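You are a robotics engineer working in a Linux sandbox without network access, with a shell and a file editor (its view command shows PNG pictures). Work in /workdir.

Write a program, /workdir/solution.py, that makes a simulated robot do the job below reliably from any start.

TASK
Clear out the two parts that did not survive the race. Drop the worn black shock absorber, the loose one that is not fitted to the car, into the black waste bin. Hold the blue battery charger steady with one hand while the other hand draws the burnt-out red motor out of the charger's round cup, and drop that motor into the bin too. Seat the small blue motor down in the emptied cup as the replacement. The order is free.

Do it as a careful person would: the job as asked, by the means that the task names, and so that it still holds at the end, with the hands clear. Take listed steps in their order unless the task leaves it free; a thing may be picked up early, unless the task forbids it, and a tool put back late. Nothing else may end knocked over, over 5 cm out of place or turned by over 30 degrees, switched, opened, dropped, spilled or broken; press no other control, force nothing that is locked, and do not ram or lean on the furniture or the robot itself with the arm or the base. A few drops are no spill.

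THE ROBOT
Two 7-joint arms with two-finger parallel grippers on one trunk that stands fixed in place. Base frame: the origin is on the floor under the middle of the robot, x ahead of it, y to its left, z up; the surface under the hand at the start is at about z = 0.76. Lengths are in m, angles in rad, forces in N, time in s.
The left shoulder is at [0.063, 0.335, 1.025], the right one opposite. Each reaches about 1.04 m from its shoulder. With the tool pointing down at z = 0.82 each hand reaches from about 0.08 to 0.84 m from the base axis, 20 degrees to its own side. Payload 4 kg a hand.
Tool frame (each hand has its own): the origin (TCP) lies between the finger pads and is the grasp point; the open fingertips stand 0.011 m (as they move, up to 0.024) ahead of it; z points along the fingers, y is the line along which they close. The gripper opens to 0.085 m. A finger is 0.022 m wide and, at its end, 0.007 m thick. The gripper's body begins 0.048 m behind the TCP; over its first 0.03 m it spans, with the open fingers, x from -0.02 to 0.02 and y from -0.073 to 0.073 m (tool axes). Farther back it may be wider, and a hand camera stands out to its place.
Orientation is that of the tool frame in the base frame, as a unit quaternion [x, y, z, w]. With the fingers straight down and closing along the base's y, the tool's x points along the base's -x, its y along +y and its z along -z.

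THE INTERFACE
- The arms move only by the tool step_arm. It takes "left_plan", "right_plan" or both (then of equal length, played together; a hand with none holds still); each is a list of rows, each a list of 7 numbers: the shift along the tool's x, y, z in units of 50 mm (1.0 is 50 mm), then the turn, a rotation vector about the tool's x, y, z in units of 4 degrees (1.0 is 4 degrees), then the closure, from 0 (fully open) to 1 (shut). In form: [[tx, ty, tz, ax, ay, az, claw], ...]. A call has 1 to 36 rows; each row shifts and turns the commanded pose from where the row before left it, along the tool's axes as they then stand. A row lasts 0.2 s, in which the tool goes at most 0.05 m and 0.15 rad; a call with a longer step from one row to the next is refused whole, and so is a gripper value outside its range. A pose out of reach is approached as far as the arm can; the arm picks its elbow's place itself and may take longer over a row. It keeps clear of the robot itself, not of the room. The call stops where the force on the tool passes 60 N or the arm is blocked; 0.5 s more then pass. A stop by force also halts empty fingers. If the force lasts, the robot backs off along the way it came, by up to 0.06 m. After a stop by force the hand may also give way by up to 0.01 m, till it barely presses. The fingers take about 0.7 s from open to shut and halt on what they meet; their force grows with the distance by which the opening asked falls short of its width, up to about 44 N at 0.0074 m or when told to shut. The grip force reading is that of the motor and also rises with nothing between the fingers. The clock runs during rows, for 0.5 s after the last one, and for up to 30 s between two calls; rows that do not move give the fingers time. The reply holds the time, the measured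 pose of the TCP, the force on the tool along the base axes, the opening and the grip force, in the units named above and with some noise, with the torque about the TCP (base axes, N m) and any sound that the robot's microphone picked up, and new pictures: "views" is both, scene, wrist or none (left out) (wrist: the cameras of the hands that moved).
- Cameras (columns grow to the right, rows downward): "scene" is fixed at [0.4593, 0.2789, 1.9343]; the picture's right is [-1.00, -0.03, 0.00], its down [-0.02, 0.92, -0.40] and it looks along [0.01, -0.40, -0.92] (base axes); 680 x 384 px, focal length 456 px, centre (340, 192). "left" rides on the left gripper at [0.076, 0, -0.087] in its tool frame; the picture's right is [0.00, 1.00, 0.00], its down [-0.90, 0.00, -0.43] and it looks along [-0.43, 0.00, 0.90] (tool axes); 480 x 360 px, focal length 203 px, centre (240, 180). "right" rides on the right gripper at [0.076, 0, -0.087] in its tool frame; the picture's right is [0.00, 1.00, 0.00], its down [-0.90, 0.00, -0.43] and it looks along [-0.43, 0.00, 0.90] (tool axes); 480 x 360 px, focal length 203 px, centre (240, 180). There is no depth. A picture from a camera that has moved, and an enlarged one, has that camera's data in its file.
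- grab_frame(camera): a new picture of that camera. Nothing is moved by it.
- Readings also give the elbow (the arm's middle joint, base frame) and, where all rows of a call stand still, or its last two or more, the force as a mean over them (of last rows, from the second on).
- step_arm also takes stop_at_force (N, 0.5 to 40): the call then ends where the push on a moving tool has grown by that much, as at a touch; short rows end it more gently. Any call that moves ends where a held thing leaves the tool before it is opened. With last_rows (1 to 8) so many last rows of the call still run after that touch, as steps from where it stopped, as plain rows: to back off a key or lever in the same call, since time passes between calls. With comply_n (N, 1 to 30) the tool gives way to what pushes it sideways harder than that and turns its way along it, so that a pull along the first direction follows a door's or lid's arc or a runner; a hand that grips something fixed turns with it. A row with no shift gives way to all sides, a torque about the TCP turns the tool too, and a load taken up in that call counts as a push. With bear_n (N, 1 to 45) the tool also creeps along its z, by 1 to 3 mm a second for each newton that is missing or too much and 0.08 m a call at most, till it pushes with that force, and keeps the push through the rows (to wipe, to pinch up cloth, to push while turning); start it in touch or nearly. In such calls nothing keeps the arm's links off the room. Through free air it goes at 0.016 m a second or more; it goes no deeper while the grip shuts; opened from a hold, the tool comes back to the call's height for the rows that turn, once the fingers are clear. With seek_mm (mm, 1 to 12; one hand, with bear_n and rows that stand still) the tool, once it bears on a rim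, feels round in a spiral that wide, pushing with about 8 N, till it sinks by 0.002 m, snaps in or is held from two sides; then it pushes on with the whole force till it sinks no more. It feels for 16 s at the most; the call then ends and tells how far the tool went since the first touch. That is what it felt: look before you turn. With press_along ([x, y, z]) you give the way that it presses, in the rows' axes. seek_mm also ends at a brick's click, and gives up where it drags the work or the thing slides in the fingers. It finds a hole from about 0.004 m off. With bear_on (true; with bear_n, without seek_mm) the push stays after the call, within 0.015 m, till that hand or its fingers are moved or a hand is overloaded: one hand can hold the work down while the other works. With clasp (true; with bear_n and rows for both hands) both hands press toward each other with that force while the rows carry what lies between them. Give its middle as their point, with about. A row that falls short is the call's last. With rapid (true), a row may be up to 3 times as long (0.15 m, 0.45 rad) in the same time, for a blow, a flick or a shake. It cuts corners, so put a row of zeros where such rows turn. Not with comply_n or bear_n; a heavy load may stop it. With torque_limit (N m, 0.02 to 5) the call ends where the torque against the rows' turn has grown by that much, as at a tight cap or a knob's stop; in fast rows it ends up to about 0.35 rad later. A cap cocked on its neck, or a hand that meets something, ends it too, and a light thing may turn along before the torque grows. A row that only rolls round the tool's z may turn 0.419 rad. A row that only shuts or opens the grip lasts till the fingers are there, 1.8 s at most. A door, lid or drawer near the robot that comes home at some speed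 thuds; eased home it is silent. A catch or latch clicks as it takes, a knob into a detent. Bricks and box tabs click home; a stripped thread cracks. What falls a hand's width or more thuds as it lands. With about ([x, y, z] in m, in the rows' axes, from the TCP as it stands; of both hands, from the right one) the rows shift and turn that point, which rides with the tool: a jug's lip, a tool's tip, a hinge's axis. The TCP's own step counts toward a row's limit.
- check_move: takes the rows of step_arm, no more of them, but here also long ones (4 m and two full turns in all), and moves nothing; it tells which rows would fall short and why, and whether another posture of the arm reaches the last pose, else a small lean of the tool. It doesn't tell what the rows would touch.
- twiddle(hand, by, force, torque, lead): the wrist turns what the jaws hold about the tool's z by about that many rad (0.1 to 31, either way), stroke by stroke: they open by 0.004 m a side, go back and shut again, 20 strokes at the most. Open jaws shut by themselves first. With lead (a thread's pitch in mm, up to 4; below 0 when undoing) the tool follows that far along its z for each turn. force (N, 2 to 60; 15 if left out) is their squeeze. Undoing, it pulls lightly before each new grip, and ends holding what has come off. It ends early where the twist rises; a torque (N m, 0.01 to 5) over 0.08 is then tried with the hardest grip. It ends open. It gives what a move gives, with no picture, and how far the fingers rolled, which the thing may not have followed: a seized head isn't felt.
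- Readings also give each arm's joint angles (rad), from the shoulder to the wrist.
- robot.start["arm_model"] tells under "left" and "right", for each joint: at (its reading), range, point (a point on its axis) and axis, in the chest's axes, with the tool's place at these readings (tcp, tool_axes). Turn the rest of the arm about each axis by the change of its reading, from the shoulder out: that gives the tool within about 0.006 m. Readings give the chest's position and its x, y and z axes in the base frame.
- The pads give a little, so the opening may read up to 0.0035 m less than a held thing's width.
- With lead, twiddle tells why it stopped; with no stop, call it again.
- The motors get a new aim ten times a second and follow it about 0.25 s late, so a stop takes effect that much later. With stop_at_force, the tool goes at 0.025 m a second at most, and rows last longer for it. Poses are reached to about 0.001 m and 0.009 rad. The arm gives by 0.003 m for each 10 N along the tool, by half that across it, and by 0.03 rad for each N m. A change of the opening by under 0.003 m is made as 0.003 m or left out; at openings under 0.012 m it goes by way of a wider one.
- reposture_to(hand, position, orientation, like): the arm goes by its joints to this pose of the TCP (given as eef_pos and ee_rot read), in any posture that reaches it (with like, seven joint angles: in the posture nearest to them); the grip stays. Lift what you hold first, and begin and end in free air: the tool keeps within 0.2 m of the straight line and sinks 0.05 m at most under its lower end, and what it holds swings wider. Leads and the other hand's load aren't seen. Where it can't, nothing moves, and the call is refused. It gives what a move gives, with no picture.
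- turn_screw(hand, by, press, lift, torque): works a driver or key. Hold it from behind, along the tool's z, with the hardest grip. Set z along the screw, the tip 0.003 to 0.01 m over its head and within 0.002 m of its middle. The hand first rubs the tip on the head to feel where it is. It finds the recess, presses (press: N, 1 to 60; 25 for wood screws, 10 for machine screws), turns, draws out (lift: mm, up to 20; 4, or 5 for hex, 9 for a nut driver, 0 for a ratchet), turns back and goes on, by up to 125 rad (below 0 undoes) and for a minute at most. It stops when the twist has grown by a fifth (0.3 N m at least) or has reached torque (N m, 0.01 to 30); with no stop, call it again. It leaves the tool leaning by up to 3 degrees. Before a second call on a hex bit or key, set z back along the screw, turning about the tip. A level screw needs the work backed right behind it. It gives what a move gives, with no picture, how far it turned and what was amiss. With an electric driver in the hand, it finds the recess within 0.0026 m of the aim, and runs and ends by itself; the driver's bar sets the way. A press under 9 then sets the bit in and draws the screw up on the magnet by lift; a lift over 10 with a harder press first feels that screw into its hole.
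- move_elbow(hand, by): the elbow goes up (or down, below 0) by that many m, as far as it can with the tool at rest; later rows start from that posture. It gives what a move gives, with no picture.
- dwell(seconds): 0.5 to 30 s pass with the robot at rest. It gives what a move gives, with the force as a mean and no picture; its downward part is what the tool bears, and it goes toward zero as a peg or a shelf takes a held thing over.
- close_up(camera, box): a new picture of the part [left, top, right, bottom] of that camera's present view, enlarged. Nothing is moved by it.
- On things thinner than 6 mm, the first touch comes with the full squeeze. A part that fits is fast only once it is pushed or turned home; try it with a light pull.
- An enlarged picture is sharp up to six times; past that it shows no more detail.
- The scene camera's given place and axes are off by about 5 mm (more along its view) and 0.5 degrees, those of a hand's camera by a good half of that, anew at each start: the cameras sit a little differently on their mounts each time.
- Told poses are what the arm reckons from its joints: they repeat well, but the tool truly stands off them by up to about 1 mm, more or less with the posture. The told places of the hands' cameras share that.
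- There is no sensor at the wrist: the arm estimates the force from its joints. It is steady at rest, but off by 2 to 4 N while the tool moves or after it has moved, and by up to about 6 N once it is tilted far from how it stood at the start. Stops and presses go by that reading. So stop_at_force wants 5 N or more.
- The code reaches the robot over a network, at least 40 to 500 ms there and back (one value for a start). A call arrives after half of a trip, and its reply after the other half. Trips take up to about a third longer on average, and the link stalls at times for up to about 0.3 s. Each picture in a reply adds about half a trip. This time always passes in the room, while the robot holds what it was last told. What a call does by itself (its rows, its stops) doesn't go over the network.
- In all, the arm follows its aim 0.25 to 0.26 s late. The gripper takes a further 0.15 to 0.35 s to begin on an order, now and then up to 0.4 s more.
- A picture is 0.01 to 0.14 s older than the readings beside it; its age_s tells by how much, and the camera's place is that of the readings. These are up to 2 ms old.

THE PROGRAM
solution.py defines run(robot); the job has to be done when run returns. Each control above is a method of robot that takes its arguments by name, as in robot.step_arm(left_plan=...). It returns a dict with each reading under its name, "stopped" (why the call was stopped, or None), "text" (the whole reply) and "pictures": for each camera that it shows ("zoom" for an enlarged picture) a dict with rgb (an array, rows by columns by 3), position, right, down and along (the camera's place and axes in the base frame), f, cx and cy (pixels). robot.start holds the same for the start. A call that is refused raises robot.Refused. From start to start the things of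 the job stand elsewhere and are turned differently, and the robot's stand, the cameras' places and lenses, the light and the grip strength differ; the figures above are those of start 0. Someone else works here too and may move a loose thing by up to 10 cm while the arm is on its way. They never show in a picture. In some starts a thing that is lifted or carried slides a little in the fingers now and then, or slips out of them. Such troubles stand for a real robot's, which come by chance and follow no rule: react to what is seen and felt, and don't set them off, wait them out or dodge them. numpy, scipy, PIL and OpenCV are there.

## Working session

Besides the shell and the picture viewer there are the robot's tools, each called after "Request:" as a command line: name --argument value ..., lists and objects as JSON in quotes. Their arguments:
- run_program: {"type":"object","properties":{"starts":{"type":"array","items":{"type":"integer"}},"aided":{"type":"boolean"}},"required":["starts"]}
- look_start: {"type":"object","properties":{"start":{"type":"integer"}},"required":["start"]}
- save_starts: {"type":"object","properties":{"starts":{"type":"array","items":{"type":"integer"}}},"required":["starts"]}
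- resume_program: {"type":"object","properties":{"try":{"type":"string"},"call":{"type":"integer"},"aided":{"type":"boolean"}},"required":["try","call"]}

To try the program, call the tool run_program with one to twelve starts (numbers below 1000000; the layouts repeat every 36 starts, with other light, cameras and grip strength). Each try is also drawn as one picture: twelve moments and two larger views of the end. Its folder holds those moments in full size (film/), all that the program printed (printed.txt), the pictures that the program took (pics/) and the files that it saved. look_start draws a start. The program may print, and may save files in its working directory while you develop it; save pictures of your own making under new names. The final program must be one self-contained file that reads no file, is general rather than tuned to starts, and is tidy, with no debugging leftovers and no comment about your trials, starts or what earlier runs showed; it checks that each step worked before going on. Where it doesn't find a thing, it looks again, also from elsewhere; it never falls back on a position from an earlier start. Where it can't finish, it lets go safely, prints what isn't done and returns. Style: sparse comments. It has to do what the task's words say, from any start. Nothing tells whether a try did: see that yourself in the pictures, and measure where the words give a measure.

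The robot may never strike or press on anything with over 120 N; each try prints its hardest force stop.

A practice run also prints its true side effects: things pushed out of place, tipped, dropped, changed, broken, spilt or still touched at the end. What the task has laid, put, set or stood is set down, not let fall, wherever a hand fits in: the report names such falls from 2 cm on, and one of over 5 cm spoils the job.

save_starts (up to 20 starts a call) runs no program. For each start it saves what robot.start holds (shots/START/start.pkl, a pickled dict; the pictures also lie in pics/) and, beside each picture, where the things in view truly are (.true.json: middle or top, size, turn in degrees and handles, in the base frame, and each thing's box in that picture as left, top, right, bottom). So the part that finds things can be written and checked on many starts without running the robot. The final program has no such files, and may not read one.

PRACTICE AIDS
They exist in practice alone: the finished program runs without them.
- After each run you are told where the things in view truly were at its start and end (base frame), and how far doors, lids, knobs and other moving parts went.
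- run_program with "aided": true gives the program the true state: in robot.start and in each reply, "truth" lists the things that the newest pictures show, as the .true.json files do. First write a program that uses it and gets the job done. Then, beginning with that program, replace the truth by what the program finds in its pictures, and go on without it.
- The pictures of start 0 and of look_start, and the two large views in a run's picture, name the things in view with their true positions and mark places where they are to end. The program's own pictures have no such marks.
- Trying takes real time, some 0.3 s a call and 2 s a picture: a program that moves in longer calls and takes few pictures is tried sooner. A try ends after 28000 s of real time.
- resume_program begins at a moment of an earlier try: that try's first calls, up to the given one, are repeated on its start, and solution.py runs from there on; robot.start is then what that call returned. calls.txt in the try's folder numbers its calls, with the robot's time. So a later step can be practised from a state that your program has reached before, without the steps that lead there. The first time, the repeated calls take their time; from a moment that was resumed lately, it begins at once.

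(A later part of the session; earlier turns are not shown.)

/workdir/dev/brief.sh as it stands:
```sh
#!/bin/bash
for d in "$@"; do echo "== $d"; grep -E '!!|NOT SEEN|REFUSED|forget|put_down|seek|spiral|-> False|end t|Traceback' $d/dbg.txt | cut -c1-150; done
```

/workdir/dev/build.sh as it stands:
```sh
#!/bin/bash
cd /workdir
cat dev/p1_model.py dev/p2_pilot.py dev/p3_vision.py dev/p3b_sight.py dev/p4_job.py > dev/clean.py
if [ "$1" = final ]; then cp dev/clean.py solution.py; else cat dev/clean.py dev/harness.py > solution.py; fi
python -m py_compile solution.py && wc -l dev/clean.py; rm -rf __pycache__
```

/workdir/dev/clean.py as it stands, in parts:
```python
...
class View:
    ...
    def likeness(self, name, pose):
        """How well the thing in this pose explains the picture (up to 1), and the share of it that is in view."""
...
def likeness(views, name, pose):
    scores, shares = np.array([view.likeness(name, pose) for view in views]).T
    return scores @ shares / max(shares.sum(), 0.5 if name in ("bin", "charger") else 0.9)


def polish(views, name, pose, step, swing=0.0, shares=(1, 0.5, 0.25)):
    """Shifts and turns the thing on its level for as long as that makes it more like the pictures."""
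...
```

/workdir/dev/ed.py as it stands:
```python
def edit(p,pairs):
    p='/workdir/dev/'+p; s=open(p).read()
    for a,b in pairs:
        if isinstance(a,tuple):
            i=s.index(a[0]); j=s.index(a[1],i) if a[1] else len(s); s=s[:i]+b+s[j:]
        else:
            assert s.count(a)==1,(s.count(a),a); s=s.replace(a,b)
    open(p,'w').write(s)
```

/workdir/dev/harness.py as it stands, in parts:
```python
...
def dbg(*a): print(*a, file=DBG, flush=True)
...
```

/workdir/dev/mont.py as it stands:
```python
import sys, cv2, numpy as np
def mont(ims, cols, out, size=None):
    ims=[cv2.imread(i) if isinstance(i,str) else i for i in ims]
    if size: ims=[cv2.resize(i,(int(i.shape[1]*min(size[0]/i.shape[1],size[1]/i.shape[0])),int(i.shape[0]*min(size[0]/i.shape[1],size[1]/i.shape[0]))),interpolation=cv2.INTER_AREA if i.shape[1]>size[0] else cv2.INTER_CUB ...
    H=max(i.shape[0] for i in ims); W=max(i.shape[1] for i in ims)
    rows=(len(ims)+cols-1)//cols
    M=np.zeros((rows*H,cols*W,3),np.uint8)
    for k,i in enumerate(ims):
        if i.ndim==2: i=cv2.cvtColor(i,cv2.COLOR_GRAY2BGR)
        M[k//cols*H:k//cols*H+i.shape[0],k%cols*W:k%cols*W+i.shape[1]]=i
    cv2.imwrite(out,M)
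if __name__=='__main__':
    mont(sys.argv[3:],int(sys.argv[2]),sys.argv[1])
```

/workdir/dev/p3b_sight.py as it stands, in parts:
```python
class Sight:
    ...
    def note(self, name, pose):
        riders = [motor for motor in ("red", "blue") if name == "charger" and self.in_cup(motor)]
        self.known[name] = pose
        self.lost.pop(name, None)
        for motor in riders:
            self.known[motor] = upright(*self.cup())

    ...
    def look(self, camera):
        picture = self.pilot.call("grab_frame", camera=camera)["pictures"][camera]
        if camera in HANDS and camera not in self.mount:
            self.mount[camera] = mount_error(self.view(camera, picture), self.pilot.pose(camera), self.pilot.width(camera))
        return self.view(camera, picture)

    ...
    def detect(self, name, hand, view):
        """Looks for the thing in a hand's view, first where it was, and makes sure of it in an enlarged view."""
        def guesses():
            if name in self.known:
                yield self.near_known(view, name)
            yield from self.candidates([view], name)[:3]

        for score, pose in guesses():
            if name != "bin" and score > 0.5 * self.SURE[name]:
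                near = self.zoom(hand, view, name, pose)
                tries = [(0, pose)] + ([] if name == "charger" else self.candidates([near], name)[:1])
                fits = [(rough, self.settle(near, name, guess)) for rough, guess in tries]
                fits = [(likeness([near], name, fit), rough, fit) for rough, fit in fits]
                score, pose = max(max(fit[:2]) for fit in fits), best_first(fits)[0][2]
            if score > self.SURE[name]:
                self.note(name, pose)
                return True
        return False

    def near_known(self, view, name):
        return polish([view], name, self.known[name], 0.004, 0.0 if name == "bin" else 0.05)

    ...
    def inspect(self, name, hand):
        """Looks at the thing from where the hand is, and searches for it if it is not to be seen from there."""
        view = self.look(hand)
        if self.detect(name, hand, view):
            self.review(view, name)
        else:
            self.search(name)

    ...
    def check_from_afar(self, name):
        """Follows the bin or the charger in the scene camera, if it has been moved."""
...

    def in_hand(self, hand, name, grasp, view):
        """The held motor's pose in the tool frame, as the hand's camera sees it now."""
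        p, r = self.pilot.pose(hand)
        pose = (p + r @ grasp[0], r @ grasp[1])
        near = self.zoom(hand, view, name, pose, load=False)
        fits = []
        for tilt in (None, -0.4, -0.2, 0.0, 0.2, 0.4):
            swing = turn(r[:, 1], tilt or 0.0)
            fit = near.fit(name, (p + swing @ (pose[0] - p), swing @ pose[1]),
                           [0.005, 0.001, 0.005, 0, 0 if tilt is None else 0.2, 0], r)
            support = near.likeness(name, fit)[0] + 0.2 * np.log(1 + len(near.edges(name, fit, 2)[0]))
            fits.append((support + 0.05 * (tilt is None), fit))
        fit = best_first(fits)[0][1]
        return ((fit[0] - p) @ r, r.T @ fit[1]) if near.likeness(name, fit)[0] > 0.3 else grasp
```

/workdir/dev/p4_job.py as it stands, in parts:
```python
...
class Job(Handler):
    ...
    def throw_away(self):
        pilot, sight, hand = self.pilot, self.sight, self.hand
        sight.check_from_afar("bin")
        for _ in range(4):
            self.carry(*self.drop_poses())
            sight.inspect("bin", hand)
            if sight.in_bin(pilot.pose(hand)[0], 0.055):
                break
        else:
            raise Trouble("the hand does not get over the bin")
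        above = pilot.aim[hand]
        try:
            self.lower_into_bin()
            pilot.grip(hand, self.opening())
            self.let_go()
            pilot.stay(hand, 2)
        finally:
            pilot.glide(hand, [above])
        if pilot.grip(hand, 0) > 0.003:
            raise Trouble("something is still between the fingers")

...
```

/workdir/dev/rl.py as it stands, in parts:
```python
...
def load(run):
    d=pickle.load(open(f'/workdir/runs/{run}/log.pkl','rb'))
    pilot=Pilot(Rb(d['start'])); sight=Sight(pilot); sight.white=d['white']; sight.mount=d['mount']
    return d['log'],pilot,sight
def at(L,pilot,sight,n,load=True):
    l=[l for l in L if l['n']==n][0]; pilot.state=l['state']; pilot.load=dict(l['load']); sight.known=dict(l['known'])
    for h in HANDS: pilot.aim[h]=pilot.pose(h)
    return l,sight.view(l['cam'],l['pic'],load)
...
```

View /workdir/runs/016_start8/film.png

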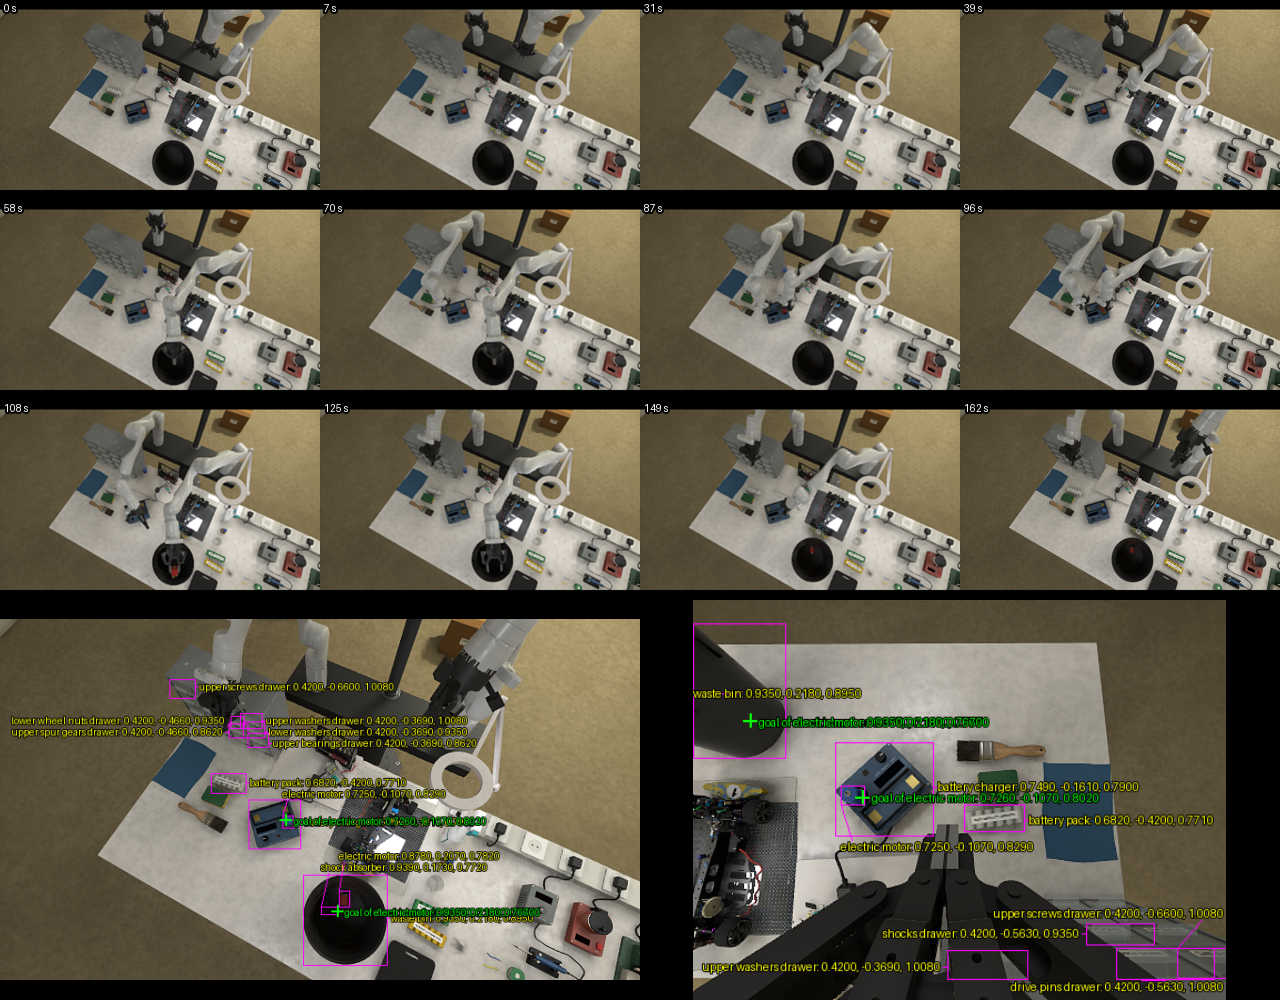

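```bash
cd /workdir && for d in runs/01[0136]*; do echo -n "$d: "; grep -h -- "-> bench" $d/dbg.txt | grep -o "yaw0 err\[[^]]*\]" | tr '\n' ' '; grep -h "= bin" $d/dbg.txt | grep -o "pic[0-9]* \|err\[[^]]*\]" | tr '\n' ' '; echo; done; python dev/rl.py 016_start8 12 22 24
```

```text
runs/010_start0: yaw0 err[5.0 -2.0] pic9  err[-3.0 -2.0] pic15  err[2.0 6.0] 
runs/011_start11: yaw0 err[2.0 -1.0] pic13  err[-3.0 -3.0] 
runs/011_start12: yaw0 err[4.0 -5.0] pic9  err[0.0 -2.0] pic15  err[-3.0 -2.0] 
runs/011_start13: yaw0 err[1.0 -12.0] pic9  err[-5.0 2.0] pic15  err[-1.0 -3.0] 
runs/011_start14: yaw0 err[-3.0 2.0] pic9  err[-4.0 2.0] pic22  err[-1.0 -4.0] 
runs/011_start3: yaw0 err[3.0 -5.0] pic9  err[3.0 -1.0] pic15  err[2.0 -2.0] 
runs/011_start4: yaw0 err[1.0 -4.0] pic9  err[-3.0 0.0] pic15  err[-2.0 -4.0] 
runs/013_start11: yaw0 err[2.0 -1.0] pic14  err[-1.0 -4.0] pic24  err[-2.0 -4.0] 
runs/013_start13: yaw0 err[1.0 -12.0] pic11  err[-5.0 4.0] pic21  err[1.0 -3.0] 
runs/013_start15: yaw0 err[2.0 1.0] pic19  err[-3.0 -3.0] 
runs/013_start3: yaw0 err[3.0 -5.0] pic15  err[1.0 -3.0] pic25  err[-2.0 -1.0] 
runs/013_start4: yaw0 err[1.0 -4.0] pic11  err[-4.0 -1.0] pic21  err[-2.0 -5.0] 
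runs/016_start15: yaw0 err[2.0 1.0] pic17  err[1.0 -4.0] pic27  err[-1.0 -4.0] 
runs/016_start27: yaw0 err[-1.0 -6.0] pic11  err[1.0 4.0] pic21  err[-5.0 -4.0] 
runs/016_start29: yaw0 err[-7.0 7.0] pic17  err[-3.0 -3.0] pic27  err[-4.0 -3.0] 
runs/016_start34: yaw0 err[4.0 -7.0] pic11  err[-6.0 2.0] pic21  err[-6.0 2.0] 
runs/016_start6: yaw0 err[3.0 3.0] pic11  err[-3.0 1.0] pic21  err[1.0 5.0] 
runs/016_start8: yaw0 err[8.0 7.0] pic12  err[20.0 12.0] pic24  err[4.0 22.0] 
```

View /workdir/v/rl.png

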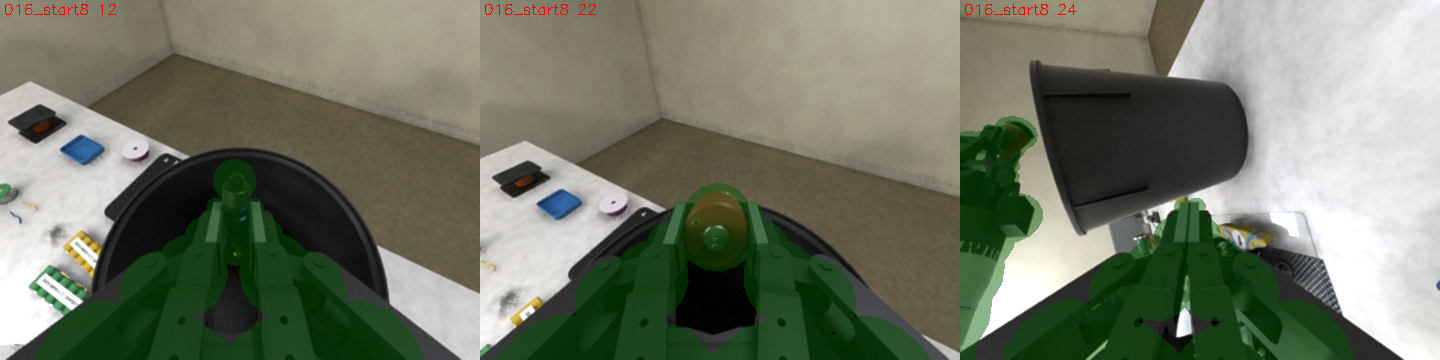

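```bash
cd /workdir && cat > dev/q5.py <<'E'
import sys,re,glob; sys.argv=sys.argv[:1]
exec(open('/workdir/dev/rl.py').read().split("if __name__")[0])
for run in sorted(glob.glob('/workdir/runs/016*')):
    t=open(run+'/dbg.txt').read(); L,pilot,sight=load(run.split('/')[-1])
    for n in re.findall(r'(?:=|SEEN) bin pic(\d+)',t):
        l,v=at(L,pilot,sight,int(n)); print(run[-7:],n,np.round(v.likeness('bin',sight.known['bin']),2), round(l['state'][l['cam']+'_eef_pos'][2],2))
E
python dev/q5.py
```

```text
start15 17 [0.78 0.85] 1.1
start15 27 [0.78 0.85] 1.1
start27 11 [0.49 0.75] 1.1
start27 21 [0.54 0.74] 1.1
start29 17 [0.74 0.86] 1.1
start29 27 [0.73 0.84] 1.1
start34 11 [0.55 0.74] 1.1
start34 21 [0.76 0.74] 1.1
_start6 11 [0.58 0.86] 1.1
_start6 21 [0.73 0.72] 1.1
_start8 12 [0.83 0.33] 1.1
_start8 22 [0.44 0.09] 1.1
_start8 24 [0.76 1.  ] 0.96
```

Request:
run_program --starts '[17,16,18,19,20,21,22,23]' --aided true

```text
start 17: the program ran to its end; ended at 238 s after 126 calls; force stops 0; side effects: none; picture: runs/017_start17/film.png
truly, at the start (base frame, m): shock absorber middle [0.516, 0.128, 0.781], turned 90.0 degrees; waste bin middle [0.957, 0.159, 0.895], turned -30.0 degrees; battery charger middle [0.7, -0.08, 0.79], turned 90.0 degrees; electric motor middle [0.722, -0.025, 0.829], turned 90.0 degrees; electric motor middle [0.369, -0.178, 0.8], turned -167.0 degrees; charger motor cup top [0.722, -0.025, 0.802], turned 90.0 degrees; upper washers drawer middle [0.42, -0.269, 1.008], slid to 0.0 (shut 0.0, open 0.125); upper wheel nuts drawer middle [0.42, -0.366, 1.008], slid to 0.0 (shut 0.0, open 0.125); lower washers drawer middle [0.42, -0.269, 0.935], slid to 0.0 (shut 0.0, open 0.125); lower wheel nuts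 drawer middle [0.42, -0.366, 0.935], slid to 0.0 (shut 0.0, open 0.125); upper bearings drawer middle [0.42, -0.269, 0.862], slid to 0.0 (shut 0.0, open 0.125); drive pins drawer middle [0.42, -0.463, 1.008], slid to 0.0 (shut 0.0, open 0.125); hex driver middle [0.373, 0.083, 0.849], turned 85.0 degrees; hex driver middle [0.371, 0.062, 0.849], turned 85.0 degrees; hex driver middle [0.37, 0.042, 0.849], turned 85.0 degrees; hex driver middle [0.363, -0.039, 0.849], turned 85.0 degrees
truly, at the end (base frame, m): shock absorber middle [0.994, 0.107, 0.772], turned -155.0 degrees; waste bin middle [0.957, 0.159, 0.895], turned -30.0 degrees; battery charger middle [0.7, -0.08, 0.79], turned 90.0 degrees; electric motor middle [1.001, 0.181, 0.791], turned -142.0 degrees; electric motor middle [0.721, -0.026, 0.829], turned -81.0 degrees; charger motor cup top [0.722, -0.025, 0.802], turned 90.0 degrees; upper washers drawer middle [0.42, -0.269, 1.008], slid to 0.0 (shut 0.0, open 0.125); upper wheel nuts drawer middle [0.42, -0.366, 1.008], slid to 0.0 (shut 0.0, open 0.125); lower washers drawer middle [0.42, -0.269, 0.935], slid to 0.0 (shut 0.0, open 0.125)
truly, parts that move: upper washers drawer slides from 0 (shut) to 125 (open) mm: 0 at the start, 0 to 0 on the way, 0 at the end; upper wheel nuts drawer slides from 0 (shut) to 125 (open) mm: 0 at the start, 0 to 0 on the way, 0 at the end; lower washers drawer slides from 0 (shut) to 125 (open) mm: 0 at the start, 0 to 0 on the way, 0 at the end; lower wheel nuts drawer slides from 0 (shut) to 125 (open) mm: 0 at the start, 0 to 0 on the way, 0 at the end; upper bearings drawer slides from 0 (shut) to 125 (open) mm: 0 at the start, 0 to 0 on the way, 0 at the end; drive pins drawer slides from 0 (shut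) to 125 (open) mm: 0 at the start, 0 to 0 on the way, 0 at the end; motor shaft turns from 0 (shut) to 360 (open) degrees: 0 at the start, 0 to 0 on the way, 0 at the end; rear right car wheel turns from 0 (shut) to 360 (open) degrees: -0 at the start, -0 to -0 on the way, -0 at the end
Done: the shock absorber and the red motor are in the bin, and the blue motor is in the cup.

start 16: the program ran to its end; ended at 149 s after 93 calls; force stops 0; side effects: none; picture: runs/017_start16/film.png
truly, at the start (base frame, m): shock absorber middle [0.834, -0.028, 0.781], turned -90.0 degrees; waste bin middle [0.364, 0.039, 0.895], turned -58.0 degrees; battery charger middle [0.65, 0.18, 0.79], turned -90.0 degrees; electric motor middle [0.628, 0.125, 0.829], turned -90.0 degrees; electric motor middle [0.893, 0.214, 0.8], turned 24.0 degrees; charger motor cup top [0.628, 0.125, 0.802], turned -90.0 degrees
truly, at the end (base frame, m): waste bin middle [0.364, 0.039, 0.895], turned -58.0 degrees; battery charger middle [0.65, 0.18, 0.79], turned -90.0 degrees; electric motor middle [0.628, 0.125, 0.829], turned 9.0 degrees; charger motor cup top [0.628, 0.125, 0.802], turned -90.0 degrees; motor shaft middle [0.628, 0.125, 0.836], turned to -0.0 degrees (shut 0.0, open 360.0); charger mode dial middle [0.596, 0.225, 0.81], turned to 0.0 degrees (shut 0.0, open 120.0); charger start key middle [0.595, 0.175, 0.802], slid to -0.0 (shut 0.0, open 0.002); battery charger cord middle [0.759, 0.131, 0.811]
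truly, parts that move: charger mode dial turns from 0 (shut) to 120 (open) degrees: 0 at the start, 0 to 0 on the way, 0 at the end; front right car wheel turns from 0 (shut) to 360 (open) degrees: -0 at the start, -0 to -0 on the way, -0 at the end; motor shaft turns from 0 (shut) to 360 (open) degrees: 0 at the start, 0 to 0 on the way, -0 at the end; motor shaft turns from 0 (shut) to 360 (open) degrees: 0 at the start, 0 to 0 on the way, 0 at the end; motor shaft turns from 0 (shut) to 360 (open) degrees: 0 at the start, 0 to 0 on the way, -0 at the end; charger start key slides from 0 (shut) to 2 (open) mm: -0 at the start, -0 to -0 on the way, -0 at the end; front suspension arm turns from 0 (shut) to 6 (open) degrees: -0 at the start, -0 to -0 on the way, -0 at the end; front suspension arm turns from 0 (shut) to 6 (open) degrees: -0 at the start, -0 to -0 on the way, -0 at the end
Done: the shock absorber and the red motor are in the bin, and the blue motor is in the cup.

start 18: the program ran to its end; ended at 186 s after 92 calls; force stops 0; side effects: none; picture: runs/017_start18/film.png
truly, at the start (base frame, m): shock absorber middle [0.834, -0.128, 0.781], turned -90.0 degrees; waste bin middle [0.358, -0.274, 0.895], turned -86.0 degrees; battery charger middle [0.563, 0.13, 0.79], turned 172.0 degrees; electric motor middle [0.512, 0.159, 0.829], turned 172.0 degrees; electric motor middle [0.865, 0.134, 0.8], turned 163.0 degrees; charger motor cup top [0.512, 0.159, 0.802], turned 172.0 degrees
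truly, at the end (base frame, m): shock absorber middle [0.39, -0.332, 0.771], turned 156.0 degrees; waste bin middle [0.357, -0.273, 0.895], turned -86.0 degrees; battery charger middle [0.563, 0.13, 0.79], turned 172.0 degrees; electric motor middle [0.321, -0.225, 0.782], turned -106.0 degrees; electric motor middle [0.511, 0.159, 0.829], turned 168.0 degrees; motor shaft middle [0.511, 0.159, 0.836], turned to 0.0 degrees (shut 0.0, open 360.0); charger mode dial middle [0.615, 0.177, 0.81], turned to 0.0 degrees (shut 0.0, open 120.0); charger start key middle [0.566, 0.185, 0.802], slid to -0.0 (shut 0.0, open 0.002); upper washers drawer middle [0.93, 0.269, 1.008], slid to 0.0 (shut 0.0, open 0.125); charger plug middle [0.516, -0.006, 0.781], turned -87.0 degrees
truly, parts that move: charger mode dial turns from 0 (shut) to 120 (open) degrees: 0 at the start, 0 to 0 on the way, 0 at the end; motor shaft turns from 0 (shut) to 360 (open) degrees: 0 at the start, -10.3 to 0 on the way, 0 at the end; front left car wheel turns from 0 (shut) to 360 (open) degrees: -0 at the start, -0 to -0 on the way, -0 at the end; front right car wheel turns from 0 (shut) to 360 (open) degrees: -0 at the start, -0 to -0 on the way, -0 at the end; left steering hub turns from -18 (shut) to 18 (open) degrees: -0 at the start, -0 to -0 on the way, -0 at the end; right steering hub turns from -18 (shut) to 18 (open) degrees: -0 at the start, -0 to -0 on the way, -0 at the end; front suspension arm turns from 0 (shut) to 6 (open) degrees: -0 at the start, -0 to -0 on the way, -0 at the end; front suspension arm turns from 0 (shut) to 6 (open) degrees: -0 at the start, -0 to -0 on the way, -0 at the end
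Done: the shock absorber and the red motor are in the bin, and the blue motor is in the cup.

start 19: the program ran to its end; ended at 247 s after 122 calls; force stops 0; side effects: none; picture: runs/017_start19/film.png
truly, at the start (base frame, m): shock absorber middle [0.834, -0.028, 0.781], turned -90.0 degrees; waste bin middle [0.413, -0.165, 0.895], turned -25.0 degrees; battery charger middle [0.462, 0.202, 0.79], turned 159.0 degrees; electric motor middle [0.419, 0.242, 0.829], turned 159.0 degrees; electric motor middle [0.937, 0.249, 0.8], turned -1.0 degrees; charger motor cup top [0.419, 0.242, 0.802], turned 159.0 degrees
truly, at the end (base frame, m): shock absorber middle [0.425, -0.196, 0.772], turned -48.0 degrees; waste bin middle [0.413, -0.165, 0.895], turned -25.0 degrees; battery charger middle [0.462, 0.202, 0.79], turned 159.0 degrees; electric motor middle [0.412, -0.11, 0.782], turned 178.0 degrees; electric motor middle [0.42, 0.242, 0.829], turned 60.0 degrees; charger motor cup top [0.419, 0.242, 0.802], turned 159.0 degrees; spray bottle trigger middle [0.835, -0.472, 0.985], turned to -0.0 degrees (shut 0.0, open 20.0); charger mode dial middle [0.524, 0.236, 0.81], turned to 0.0 degrees (shut 0.0, open 120.0); motor shaft middle [0.42, 0.242, 0.836], turned to -0.0 degrees (shut 0.0, open 360.0); charger start key middle [0.477, 0.255, 0.802], slid to -0.0 (shut 0.0, open 0.002)
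truly, parts that move: upper washers drawer slides from 0 (shut) to 125 (open) mm: 0 at the start, 0 to 0 on the way, 0 at the end; upper wheel nuts drawer slides from 0 (shut) to 125 (open) mm: 0 at the start, 0 to 0 on the way, 0 at the end; rear right car wheel turns from 0 (shut) to 360 (open) degrees: -0 at the start, -0 to -0 on the way, -0 at the end; rear suspension arm turns from 0 (shut) to 6 (open) degrees: -0 at the start, -0 to -0 on the way, -0 at the end; spur gear turns from 0 (shut) to 360 (open) degrees: -0 at the start, -0 to -0 on the way, -0 at the end; front right car wheel turns from 0 (shut) to 360 (open) degrees: -0 at the start, -0 to -0 on the way, -0 at the end; front left car wheel turns from 0 (shut) to 360 (open) degrees: -0 at the start, -0 to -0 on the way, -0 at the end; left steering hub turns from -18 (shut) to 18 (open) degrees: -0 at the start, -0 to -0 on the way, -0 at the end
Done: the shock absorber and the red motor are in the bin, and the blue motor is in the cup.

start 20: the program ran to its end; ended at 183 s after 96 calls; force stops 0; side effects: none; picture: runs/017_start20/film.png
truly, at the start (base frame, m): shock absorber middle [0.834, -0.128, 0.781], turned -90.0 degrees; waste bin middle [0.407, -0.223, 0.895], turned -116.0 degrees; battery charger middle [0.514, 0.046, 0.79], turned -180.0 degrees; electric motor middle [0.459, 0.068, 0.829], turned -180.0 degrees; electric motor middle [0.948, 0.14, 0.8], turned -78.0 degrees; charger motor cup top [0.459, 0.068, 0.802], turned -180.0 degrees
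truly, at the end (base frame, m): shock absorber middle [0.376, -0.24, 0.772], turned 101.0 degrees; waste bin middle [0.407, -0.223, 0.895], turned -116.0 degrees; battery charger middle [0.514, 0.046, 0.79], turned -180.0 degrees; electric motor middle [0.46, 0.068, 0.829], turned -49.0 degrees; charger mode dial middle [0.559, 0.1, 0.81], turned to 0.0 degrees (shut 0.0, open 120.0); motor shaft middle [0.46, 0.068, 0.836], turned to 0.0 degrees (shut 0.0, open 360.0); spray bottle trigger middle [0.835, -0.572, 0.985], turned to -0.0 degrees (shut 0.0, open 20.0); charger start key middle [0.509, 0.101, 0.802], slid to -0.0 (shut 0.0, open 0.002); upper washers drawer middle [0.93, 0.269, 1.008], slid to 0.0 (shut 0.0, open 0.125); lower washers drawer middle [0.93, 0.269, 0.935], slid to 0.0 (shut 0.0, open 0.125)
truly, parts that move: lower washers drawer slides from 0 (shut) to 125 (open) mm: 0 at the start, 0 to 0 on the way, 0 at the end; motor shaft turns from 0 (shut) to 360 (open) degrees: -0 at the start, -0 to 0.4 on the way, 0 at the end; rear right car wheel turns from 0 (shut) to 360 (open) degrees: -0 at the start, -0 to -0 on the way, -0 at the end; front right car wheel turns from 0 (shut) to 360 (open) degrees: -0 at the start, -0 to -0 on the way, -0 at the end; rear suspension arm turns from 0 (shut) to 6 (open) degrees: -0 at the start, -0 to -0 on the way, -0 at the end; right steering hub turns from -18 (shut) to 18 (open) degrees: -0 at the start, -0 to -0 on the way, -0 at the end; spur gear turns from 0 (shut) to 360 (open) degrees: -0 at the start, -0 to -0 on the way, -0 at the end; charger mode dial turns from 0 (shut) to 120 (open) degrees: 0 at the start, 0 to 0 on the way, 0 at the end
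Done: the shock absorber and the red motor are in the bin, and the blue motor is in the cup.

start 21: the program ran to its end; ended at 154 s after 87 calls; force stops 0; side effects: none; picture: runs/017_start21/film.png
truly, at the start (base frame, m): shock absorber middle [0.834, 0.022, 0.781], turned -90.0 degrees; waste bin middle [0.359, -0.08, 0.895], turned -9.0 degrees; battery charger middle [0.635, 0.143, 0.79], turned -113.0 degrees; electric motor middle [0.593, 0.101, 0.829], turned -113.0 degrees; electric motor middle [0.859, 0.222, 0.8], turned 38.0 degrees; charger motor cup top [0.593, 0.101, 0.802], turned -113.0 degrees
truly, at the end (base frame, m): waste bin middle [0.36, -0.081, 0.895], turned -9.0 degrees; battery charger middle [0.635, 0.143, 0.79], turned -113.0 degrees; electric motor middle [0.41, -0.093, 0.782], turned -115.0 degrees; electric motor middle [0.594, 0.102, 0.829], turned 38.0 degrees; charger motor cup top [0.593, 0.101, 0.802], turned -113.0 degrees; motor shaft middle [0.594, 0.102, 0.836], turned to -0.0 degrees (shut 0.0, open 360.0); charger mode dial middle [0.603, 0.206, 0.81], turned to 0.0 degrees (shut 0.0, open 120.0); charger start key middle [0.583, 0.16, 0.802], slid to -0.0 (shut 0.0, open 0.002); battery charger cord middle [0.745, 0.085, 0.799]
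truly, parts that move: motor shaft turns from 0 (shut) to 360 (open) degrees: 0 at the start, -1.7 to 0 on the way, -0 at the end; rear right car wheel turns from 0 (shut) to 360 (open) degrees: -0 at the start, -0 to -0 on the way, -0 at the end; charger mode dial turns from 0 (shut) to 120 (open) degrees: 0 at the start, 0 to 0 on the way, 0 at the end; charger start key slides from 0 (shut) to 2 (open) mm: -0 at the start, -0 to -0 on the way, -0 at the end; front right car wheel turns from 0 (shut) to 360 (open) degrees: -0 at the start, -0 to -0 on the way, -0 at the end; front suspension arm turns from 0 (shut) to 6 (open) degrees: -0 at the start, -0 to -0 on the way, -0 at the end; motor shaft turns from 0 (shut) to 360 (open) degrees: -0 at the start, -0 to -0 on the way, -0 at the end; motor shaft turns from 0 (shut) to 360 (open) degrees: -1.7 at the start, -1.7 to -1.7 on the way, -1.7 at the end
Done: the shock absorber and the red motor are in the bin, and the blue motor is in the cup.

start 22: the program ran to its end; ended at 160 s after 90 calls; force stops 0; side effects: none; picture: runs/017_start22/film.png
truly, at the start (base frame, m): shock absorber middle [0.834, -0.078, 0.781], turned -90.0 degrees; waste bin middle [0.399, -0.192, 0.895], turned -129.0 degrees; battery charger middle [0.408, 0.152, 0.79], turned -111.0 degrees; electric motor middle [0.368, 0.108, 0.829], turned -111.0 degrees; electric motor middle [0.959, 0.187, 0.8], turned 106.0 degrees; charger motor cup top [0.368, 0.108, 0.802], turned -111.0 degrees; charger mode dial middle [0.374, 0.213, 0.81], turned to 0.0 degrees (shut 0.0, open 120.0); charger start key middle [0.355, 0.167, 0.802], slid to -0.0 (shut 0.0, open 0.002)
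truly, at the end (base frame, m): shock absorber middle [0.418, -0.165, 0.771], turned 36.0 degrees; waste bin middle [0.399, -0.193, 0.895], turned -129.0 degrees; battery charger middle [0.408, 0.152, 0.79], turned -111.0 degrees; electric motor middle [0.399, -0.259, 0.794], turned -90.0 degrees; electric motor middle [0.369, 0.109, 0.829], turned 156.0 degrees; charger motor cup top [0.368, 0.108, 0.802], turned -111.0 degrees; motor shaft middle [0.369, 0.109, 0.836], turned to -0.0 degrees (shut 0.0, open 360.0); upper washers drawer middle [0.93, 0.319, 1.008], slid to 0.0 (shut 0.0, open 0.125); charger plug middle [0.474, 0.01, 0.781], turned -91.0 degrees
truly, parts that move: charger mode dial turns from 0 (shut) to 120 (open) degrees: 0 at the start, 0 to 0 on the way, 0 at the end; charger start key slides from 0 (shut) to 2 (open) mm: -0 at the start, -0 to -0 on the way, -0 at the end; lower washers drawer slides from 0 (shut) to 125 (open) mm: 0 at the start, 0 to 0 on the way, 0 at the end; motor shaft turns from 0 (shut) to 360 (open) degrees: -0 at the start, -4.2 to -0 on the way, -0 at the end; rear right car wheel turns from 0 (shut) to 360 (open) degrees: -0 at the start, -0 to -0 on the way, -0 at the end; rear suspension arm turns from 0 (shut) to 6 (open) degrees: -0 at the start, -0 to -0 on the way, -0 at the end; spur gear turns from 0 (shut) to 360 (open) degrees: -0 at the start, -0 to -0 on the way, -0 at the end; front right car wheel turns from 0 (shut) to 360 (open) degrees: -0 at the start, -0 to -0 on the way, -0 at the end
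Done: the shock absorber and the red motor are in the bin, and the blue motor is in the cup.

start 23: the program ran to its end; ended at 198 s after 95 calls; force stops 0; side effects: none; picture: runs/017_start23/film.png
truly, at the start (base frame, m): shock absorber middle [0.884, -0.128, 0.781], turned -90.0 degrees; waste bin middle [0.369, -0.281, 0.895], turned 20.0 degrees; battery charger middle [0.6, 0.036, 0.79], turned -107.0 degrees; electric motor middle [0.563, -0.01, 0.829], turned -107.0 degrees; electric motor middle [0.857, 0.106, 0.8], turned 171.0 degrees; charger motor cup top [0.563, -0.01, 0.802], turned -107.0 degrees
truly, at the end (base frame, m): waste bin middle [0.369, -0.281, 0.895], turned 20.0 degrees; battery charger middle [0.597, 0.035, 0.79], turned -108.0 degrees; electric motor middle [0.557, -0.009, 0.829], turned 171.0 degrees; charger motor cup top [0.559, -0.01, 0.802], turned -108.0 degrees; motor shaft middle [0.557, -0.009, 0.836], turned to 0.0 degrees (shut 0.0, open 360.0); charger mode dial middle [0.56, 0.095, 0.81], turned to 0.0 degrees (shut 0.0, open 120.0); charger start key middle [0.544, 0.048, 0.802], slid to -0.0 (shut 0.0, open 0.002); front right car wheel middle [0.706, -0.227, 0.793], turned to -0.0 degrees (shut 0.0, open 360.0); front suspension arm middle [0.701, -0.262, 0.782], turned to -0.0 degrees (shut 0.0, open 6.0)
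truly, parts that move: lower washers drawer slides from 0 (shut) to 125 (open) mm: 0 at the start, 0 to 0 on the way, 0 at the end; upper washers drawer slides from 0 (shut) to 125 (open) mm: 0 at the start, 0 to 0 on the way, 0 at the end; upper bearings drawer slides from 0 (shut) to 125 (open) mm: 0 at the start, 0 to 0 on the way, 0 at the end; lower bearings drawer slides from 0 (shut) to 125 (open) mm: 0 at the start, 0 to 0 on the way, 0 at the end; motor shaft turns from 0 (shut) to 360 (open) degrees: -0 at the start, -0 to -0 on the way, 0 at the end; front suspension arm turns from 0 (shut) to 6 (open) degrees: -0 at the start, -0 to -0 on the way, -0 at the end; front left car wheel turns from 0 (shut) to 360 (open) degrees: -0 at the start, -0 to -0 on the way, -0 at the end; front suspension arm turns from 0 (shut) to 6 (open) degrees: -0 at the start, -0 to -0 on the way, -0 at the end
Done: the shock absorber and the red motor are in the bin, and the blue motor is in the cup.
```

```bash
cd /workdir && dev/brief.sh runs/017*; cut -c1-170 runs/017_start23/dbg.txt | sed -n '/seat_blue/,$p'; cut -c1-170 runs/016_start29/dbg.txt | sed -n '/draw_red/,$p'
```

```text
== runs/017_start16
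end t 149.4 cpu 29
== runs/017_start17
 NOT SEEN blue pic4
  NOT SEEN bin pic15
   forget bin pic15
   NOT SEEN bin pic17
  NOT SEEN bin pic19
   forget bin pic19
  NOT SEEN bin pic31
   forget bin pic31
  NOT SEEN bin pic34
   forget bin pic34
end t 237.7 cpu 42
== runs/017_start18
end t 186.1 cpu 36
== runs/017_start19
   !! Upset the blue motor was moved
  !! Upset the blue motor slipped out of the fingers
end t 246.8 cpu 53
== runs/017_start20
end t 183.2 cpu 32
== runs/017_start21
end t 154.3 cpu 30
== runs/017_start22
end t 159.9 cpu 33
== runs/017_start23
 NOT SEEN blue pic4
end t 198.1 cpu 33
seat_blue  t=131
 pick_up blue t=131
  close_in blue t=131
   come_to l [0.854 0.106 0.822] az-10 t25 w60 m2.3 t=131
   = blue pic26 [0.858 0.106 0.800] ax[0.00 0.00 1.00] err[0.9 -0.3 0.0] true yaw171 tilt0
   come_to l [0.854 0.106 0.822] az-10 t25 w60 m2.4 t=143
  pinch l [0.854 0.106 0.822] az-10 t25 w60 m2.4 t=150
   -> width 0.0356
 hover  t=159
  carry  t=159
   -> [0.557 -0.010 0.911] tilt 25
 lower_into_cup  t=164
  in_hand  t=164
   -> pic30 moved [-1.2 -0.1 0.0] [0.561 -0.010 0.889] ax[-0.00 -0.00 1.00] err[0.7 -0.6 -0.3] true yaw171 tilt0
  = charger pic31 [0.602 0.036 0.800] yaw-107 err[1.9 -0.0] true yaw-107 tilt0
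  # step_arm 168.9 ["stopped in row 3 (left hand): the force on the tool changed by as much as was asked; the commanded pose now lies on the row's line, as far along as t
  # step_arm 187.3 ['the left tool went since the first touch: [-0.0084, 0.0002, 0.0001]']
  -> True base [0.5572 -0.0097 0.8017] F[1.4 -6.1 2.5]
 = blue pic31 [0.557 -0.009 0.829] ax[-0.01 0.01 1.00] err[-3.1 -0.4 -60.3] true yaw171 tilt0
 = charger pic33 [0.599 0.035 0.800] yaw-109 err[2.5 -0.4] true yaw-108 tilt0
 = blue pic34 [0.558 -0.010 0.827] ax[0.00 0.00 1.00] err[1.3 -0.8 -2.0] true yaw171 tilt0
park left t=191
park right t=196
end t 198.1 cpu 33
 draw_red  t=73
  close_in charger t=73
   come_to r [0.677 0.397 0.825] az70 t55 w22 m4.5 t=73
   = charger pic19 [0.625 0.472 0.800] yaw159 err[0.1 1.7] true yaw159 tilt0
   come_to r [0.675 0.395 0.825] az69 t55 w22 m4.8 t=84
  pinch r [0.675 0.395 0.825] az69 t55 w22 m4.8 t=88
   -> width 0.0040
  close_in red t=96
   come_to l [0.582 0.508 0.851] az100 t20 w60 m1.4 t=96
   = red pic23 [0.582 0.510 0.827] ax[0.00 0.00 1.00] err[1.0 0.3 -2.0] true yaw160 tilt0
   come_to l [0.583 0.507 0.849] az110 t20 w60 m1.6 t=105
  pinch l [0.583 0.507 0.849] az110 t20 w60 m1.6 t=109
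   -> width 0.0355
 throw_away  t=123
  carry  t=123
   -> [0.289 0.120 1.100] tilt 0
  = bin pic27 [0.288 0.120 0.760] yaw0 err[-4.0 -3.0] true yaw23 tilt0
  lower_into_bin  t=132
   -> [0.288 0.100 0.850]
seat_blue  t=144
 pick_up blue t=144
  close_in blue t=144
   come_to l [0.976 0.617 0.821] az30 t60 w60 m-1.0 t=144
   = blue pic29 [0.953 0.577 0.800] ax[0.00 0.00 1.00] err[1.7 0.2 0.0] true yaw-39 tilt0
   come_to l [0.946 0.577 0.820] az0 t45 w60 m1.1 t=158
   = blue pic31 [0.953 0.577 0.800] ax[0.00 0.00 1.00] err[1.8 -0.3 0.0] true yaw-39 tilt0
   come_to l [0.946 0.577 0.820] az0 t45 w60 m1.2 t=172
  pinch l [0.946 0.577 0.820] az0 t45 w60 m1.2 t=178
   -> width 0.0355
 hover  t=187
  carry  t=187
   -> [0.575 0.514 0.909] tilt 45
 lower_into_cup  t=193
  in_hand  t=193
   -> pic35 moved [-0.4 -0.5 5.8] [0.584 0.512 0.885] ax[-0.06 0.02 1.00] err[3.8 -0.1 -5.0] true yaw-59 tilt0
  = charger pic36 [0.627 0.463 0.800] yaw156 err[2.5 -1.2] true yaw156 tilt0
  # step_arm 198.3 ["stopped in row 5 (left hand): the force on the tool changed by as much as was asked; the commanded pose now lies on the row's line, as far along as t
  -> True base [0.5873 0.5059 0.7976] F[-2.8 -1.4 -1.1]
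 = blue pic36 [0.587 0.506 0.825] ax[-0.01 -0.00 1.00] err[7.1 -6.1 -65.4] true yaw-59 tilt0
 = charger pic38 [0.627 0.463 0.800] yaw156 err[2.4 -1.5] true yaw156 tilt0
 = blue pic39 [0.584 0.506 0.827] ax[0.00 0.00 1.00] err[1.7 -0.3 -2.0] true yaw-58 tilt0
park left t=202
park right t=209
end t 213.2 cpu 37
```

```bash
cd /workdir && cut -c1-150 runs/017_start17/dbg.txt | sed -n '/throw_away/,/thud/p'; cut -c1-150 runs/017_start19/dbg.txt | sed -n '/seat_blue/,$p'
```

```text
 throw_away  t=49
  carry  t=49
   -> [0.955 0.160 1.100] tilt 60
  = bin pic14 [1.055 0.130 0.760] yaw0 err[98.0 -29.0] true yaw-30 tilt0
  carry  t=56
   -> [1.030 0.130 1.100] tilt 75
  NOT SEEN bin pic15
  search bin t=65
   forget bin pic15
   look_down_on [0.945 0.160 0.793] t=65
    park left t=67
    -> right
   NOT SEEN bin pic17
   look_down_on [1.055 0.130 0.793] t=79
    -> right
   = bin pic18 [1.053 0.180 0.760] yaw0 err[96.0 21.0] true yaw-30 tilt0
   lumps 17 [0.855 0.085] [0.887 0.149] cords 70
  carry  t=83
   -> [1.053 0.180 1.100] tilt 75
  NOT SEEN bin pic19
  search bin t=92
   forget bin pic19
   look_down_on [1.053 0.180 0.793] t=92
    -> right
   = bin pic21 [1.012 0.171 0.760] yaw0 err[55.0 12.0] true yaw-30 tilt0
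   lumps 42 [0.853 0.087] [0.893 0.175] cords 104
  lower_into_bin  t=93
   -> [1.012 0.171 1.090]
  # step_arm 96.2 ['heard: thud']
 throw_away  t=141
  = bin pic30 [0.945 0.160 0.760] yaw0 err[-12.0 1.0] true yaw-30 tilt0
  carry  t=141
   park right t=141
   -> [0.945 0.160 1.100] tilt 60
  NOT SEEN bin pic31
  search bin t=153
   forget bin pic31
   look_down_on [0.945 0.160 0.793] t=153
    park left t=154
    -> right
   = bin pic33 [0.975 0.164 0.760] yaw0 err[18.0 5.0] true yaw-30 tilt0
   lumps 59 [0.861 0.064] [0.933 0.175] cords 138
  carry  t=166
   park right t=166
   -> [0.975 0.164 1.100] tilt 60
  NOT SEEN bin pic34
  search bin t=180
   forget bin pic34
   look_down_on [0.945 0.165 0.793] t=180
    -> right
   = bin pic36 [0.975 0.160 0.760] yaw0 err[18.0 1.0] true yaw-30 tilt0
   lumps 36 [0.856 0.064] [0.933 0.174] cords 121
  lower_into_bin  t=182
   -> [0.975 0.160 1.070]
  # step_arm 185.9 ['heard: thud']
seat_blue  t=142
 pick_up blue t=142
  close_in blue t=142
   come_to l [0.934 0.246 0.820] az20 t40 w60 m1.4 t=142
   = blue pic23 [0.939 0.250 0.800] ax[0.00 0.00 1.00] err[2.1 0.7 0.0] true yaw-1 tilt0
   lumps 4 [0.398 0.076] [0.406 0.092] cords 65
   come_to l [0.933 0.248 0.820] az20 t40 w60 m1.6 t=158
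  pinch l [0.933 0.248 0.820] az20 t40 w60 m1.6 t=164
   = blue pic27 [0.863 0.218 0.800] ax[0.00 0.00 1.00] err[0.9 1.0 0.0] true yaw-1 tilt0
   lumps 4 [0.398 0.076] [0.406 0.092] cords 64
   !! Upset the blue motor was moved
seat_blue  t=169
 pick_up blue t=169
  close_in blue t=169
   come_to l [0.859 0.217 0.822] az10 t20 w60 m2.4 t=169
   = blue pic29 [0.863 0.217 0.800] ax[0.00 0.00 1.00] err[0.9 0.4 0.0] true yaw-1 tilt0
   lumps 4 [0.398 0.076] [0.406 0.092] cords 63
   come_to l [0.859 0.217 0.822] az10 t20 w60 m2.5 t=180
  pinch l [0.859 0.217 0.822] az10 t20 w60 m2.5 t=186
   -> width 0.0352
  # step_arm 195.9 ['stopped in row 7 (left hand): the held thing left the tool; the commanded pose is now the measured one']
  !! Upset the blue motor slipped out of the fingers
seat_blue  t=200
 search blue t=200
  look_down_on [0.860 0.217 0.793] t=200
   -> left
  = blue pic34 [0.863 0.217 0.800] ax[0.00 0.00 1.00] err[1.7 0.3 0.0] true yaw-1 tilt0
  lumps 4 [0.398 0.076] [0.406 0.092] cords 60
 pick_up blue t=202
  close_in blue t=202
   come_to l [0.859 0.217 0.822] az0 t20 w60 m2.5 t=202
   = blue pic36 [0.862 0.218 0.800] ax[0.00 0.00 1.00] err[1.0 0.7 0.0] true yaw-1 tilt0
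   lumps 4 [0.398 0.076] [0.406 0.092] cords 60
   come_to l [0.859 0.218 0.822] az0 t20 w60 m2.5 t=213
  pinch l [0.859 0.218 0.822] az0 t20 w60 m2.5 t=218
   -> width 0.0355
 hover  t=228
  carry  t=228
   -> [0.417 0.242 0.911] tilt 20
 lower_into_cup  t=234
  in_hand  t=234
   -> pic40 moved [0.3 -0.6 -1.2] [0.419 0.245 0.890] ax[0.00 -0.00 1.00] err[0.7 0.3 0.1] true yaw64 tilt0
  = charger pic41 [0.462 0.202 0.800] yaw158 err[0.3 -0.3] true yaw159 tilt0
  # step_arm 239.1 ["stopped in row 5 (left hand): the force on the tool changed by as much as was asked; the commanded pose now lies on the row's lin
  -> True base [0.4196 0.2433 0.8026] F[-1.0 1.4 -1.5]
 = blue pic41 [0.420 0.243 0.830] ax[0.00 -0.00 1.00] err[1.7 -1.8 -60.4] true yaw64 tilt0
 = charger pic43 [0.463 0.202 0.800] yaw158 err[0.7 -0.2] true yaw159 tilt0
 = blue pic44 [0.421 0.242 0.827] ax[0.00 0.00 1.00] err[1.1 -0.2 -2.0] true yaw60 tilt0
park left t=242
end t 246.8 cpu 53
```

```bash
cd /workdir/dev && python - <<'E'
from ed import edit
edit('p3b_sight.py',[
("""            if name != "bin" and score > 0.5 * self.SURE[name]:""","""            if score > 0.5 * self.SURE[name]:"""),
("""0.004, 0.0 if name == "bin" else 0.05)""","""0.004, 0.05)"""),
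("""    def in_hand(self""","""    def follow_bin(self, hand):
        \"\"\"Makes sure of the bin: by the hand's camera if that looks into it, or else from afar.\"\"\"
        view = self.look(hand)
        score, pose = polish([view], "bin", self.known["bin"], 0.012)
        if score > 0.35 and min(view.likeness("bin", p)[1] for p in (pose, self.known["bin"])) > 0.55:
            self.note("bin", pose)
        else:
            self.check_from_afar("bin")

    def in_hand(self"""),
])
edit('p4_job.py',[("""            sight.inspect("bin", hand)
""","""            sight.follow_bin(hand)
""")])
E
./build.sh
```

```text
1758 dev/clean.py
```

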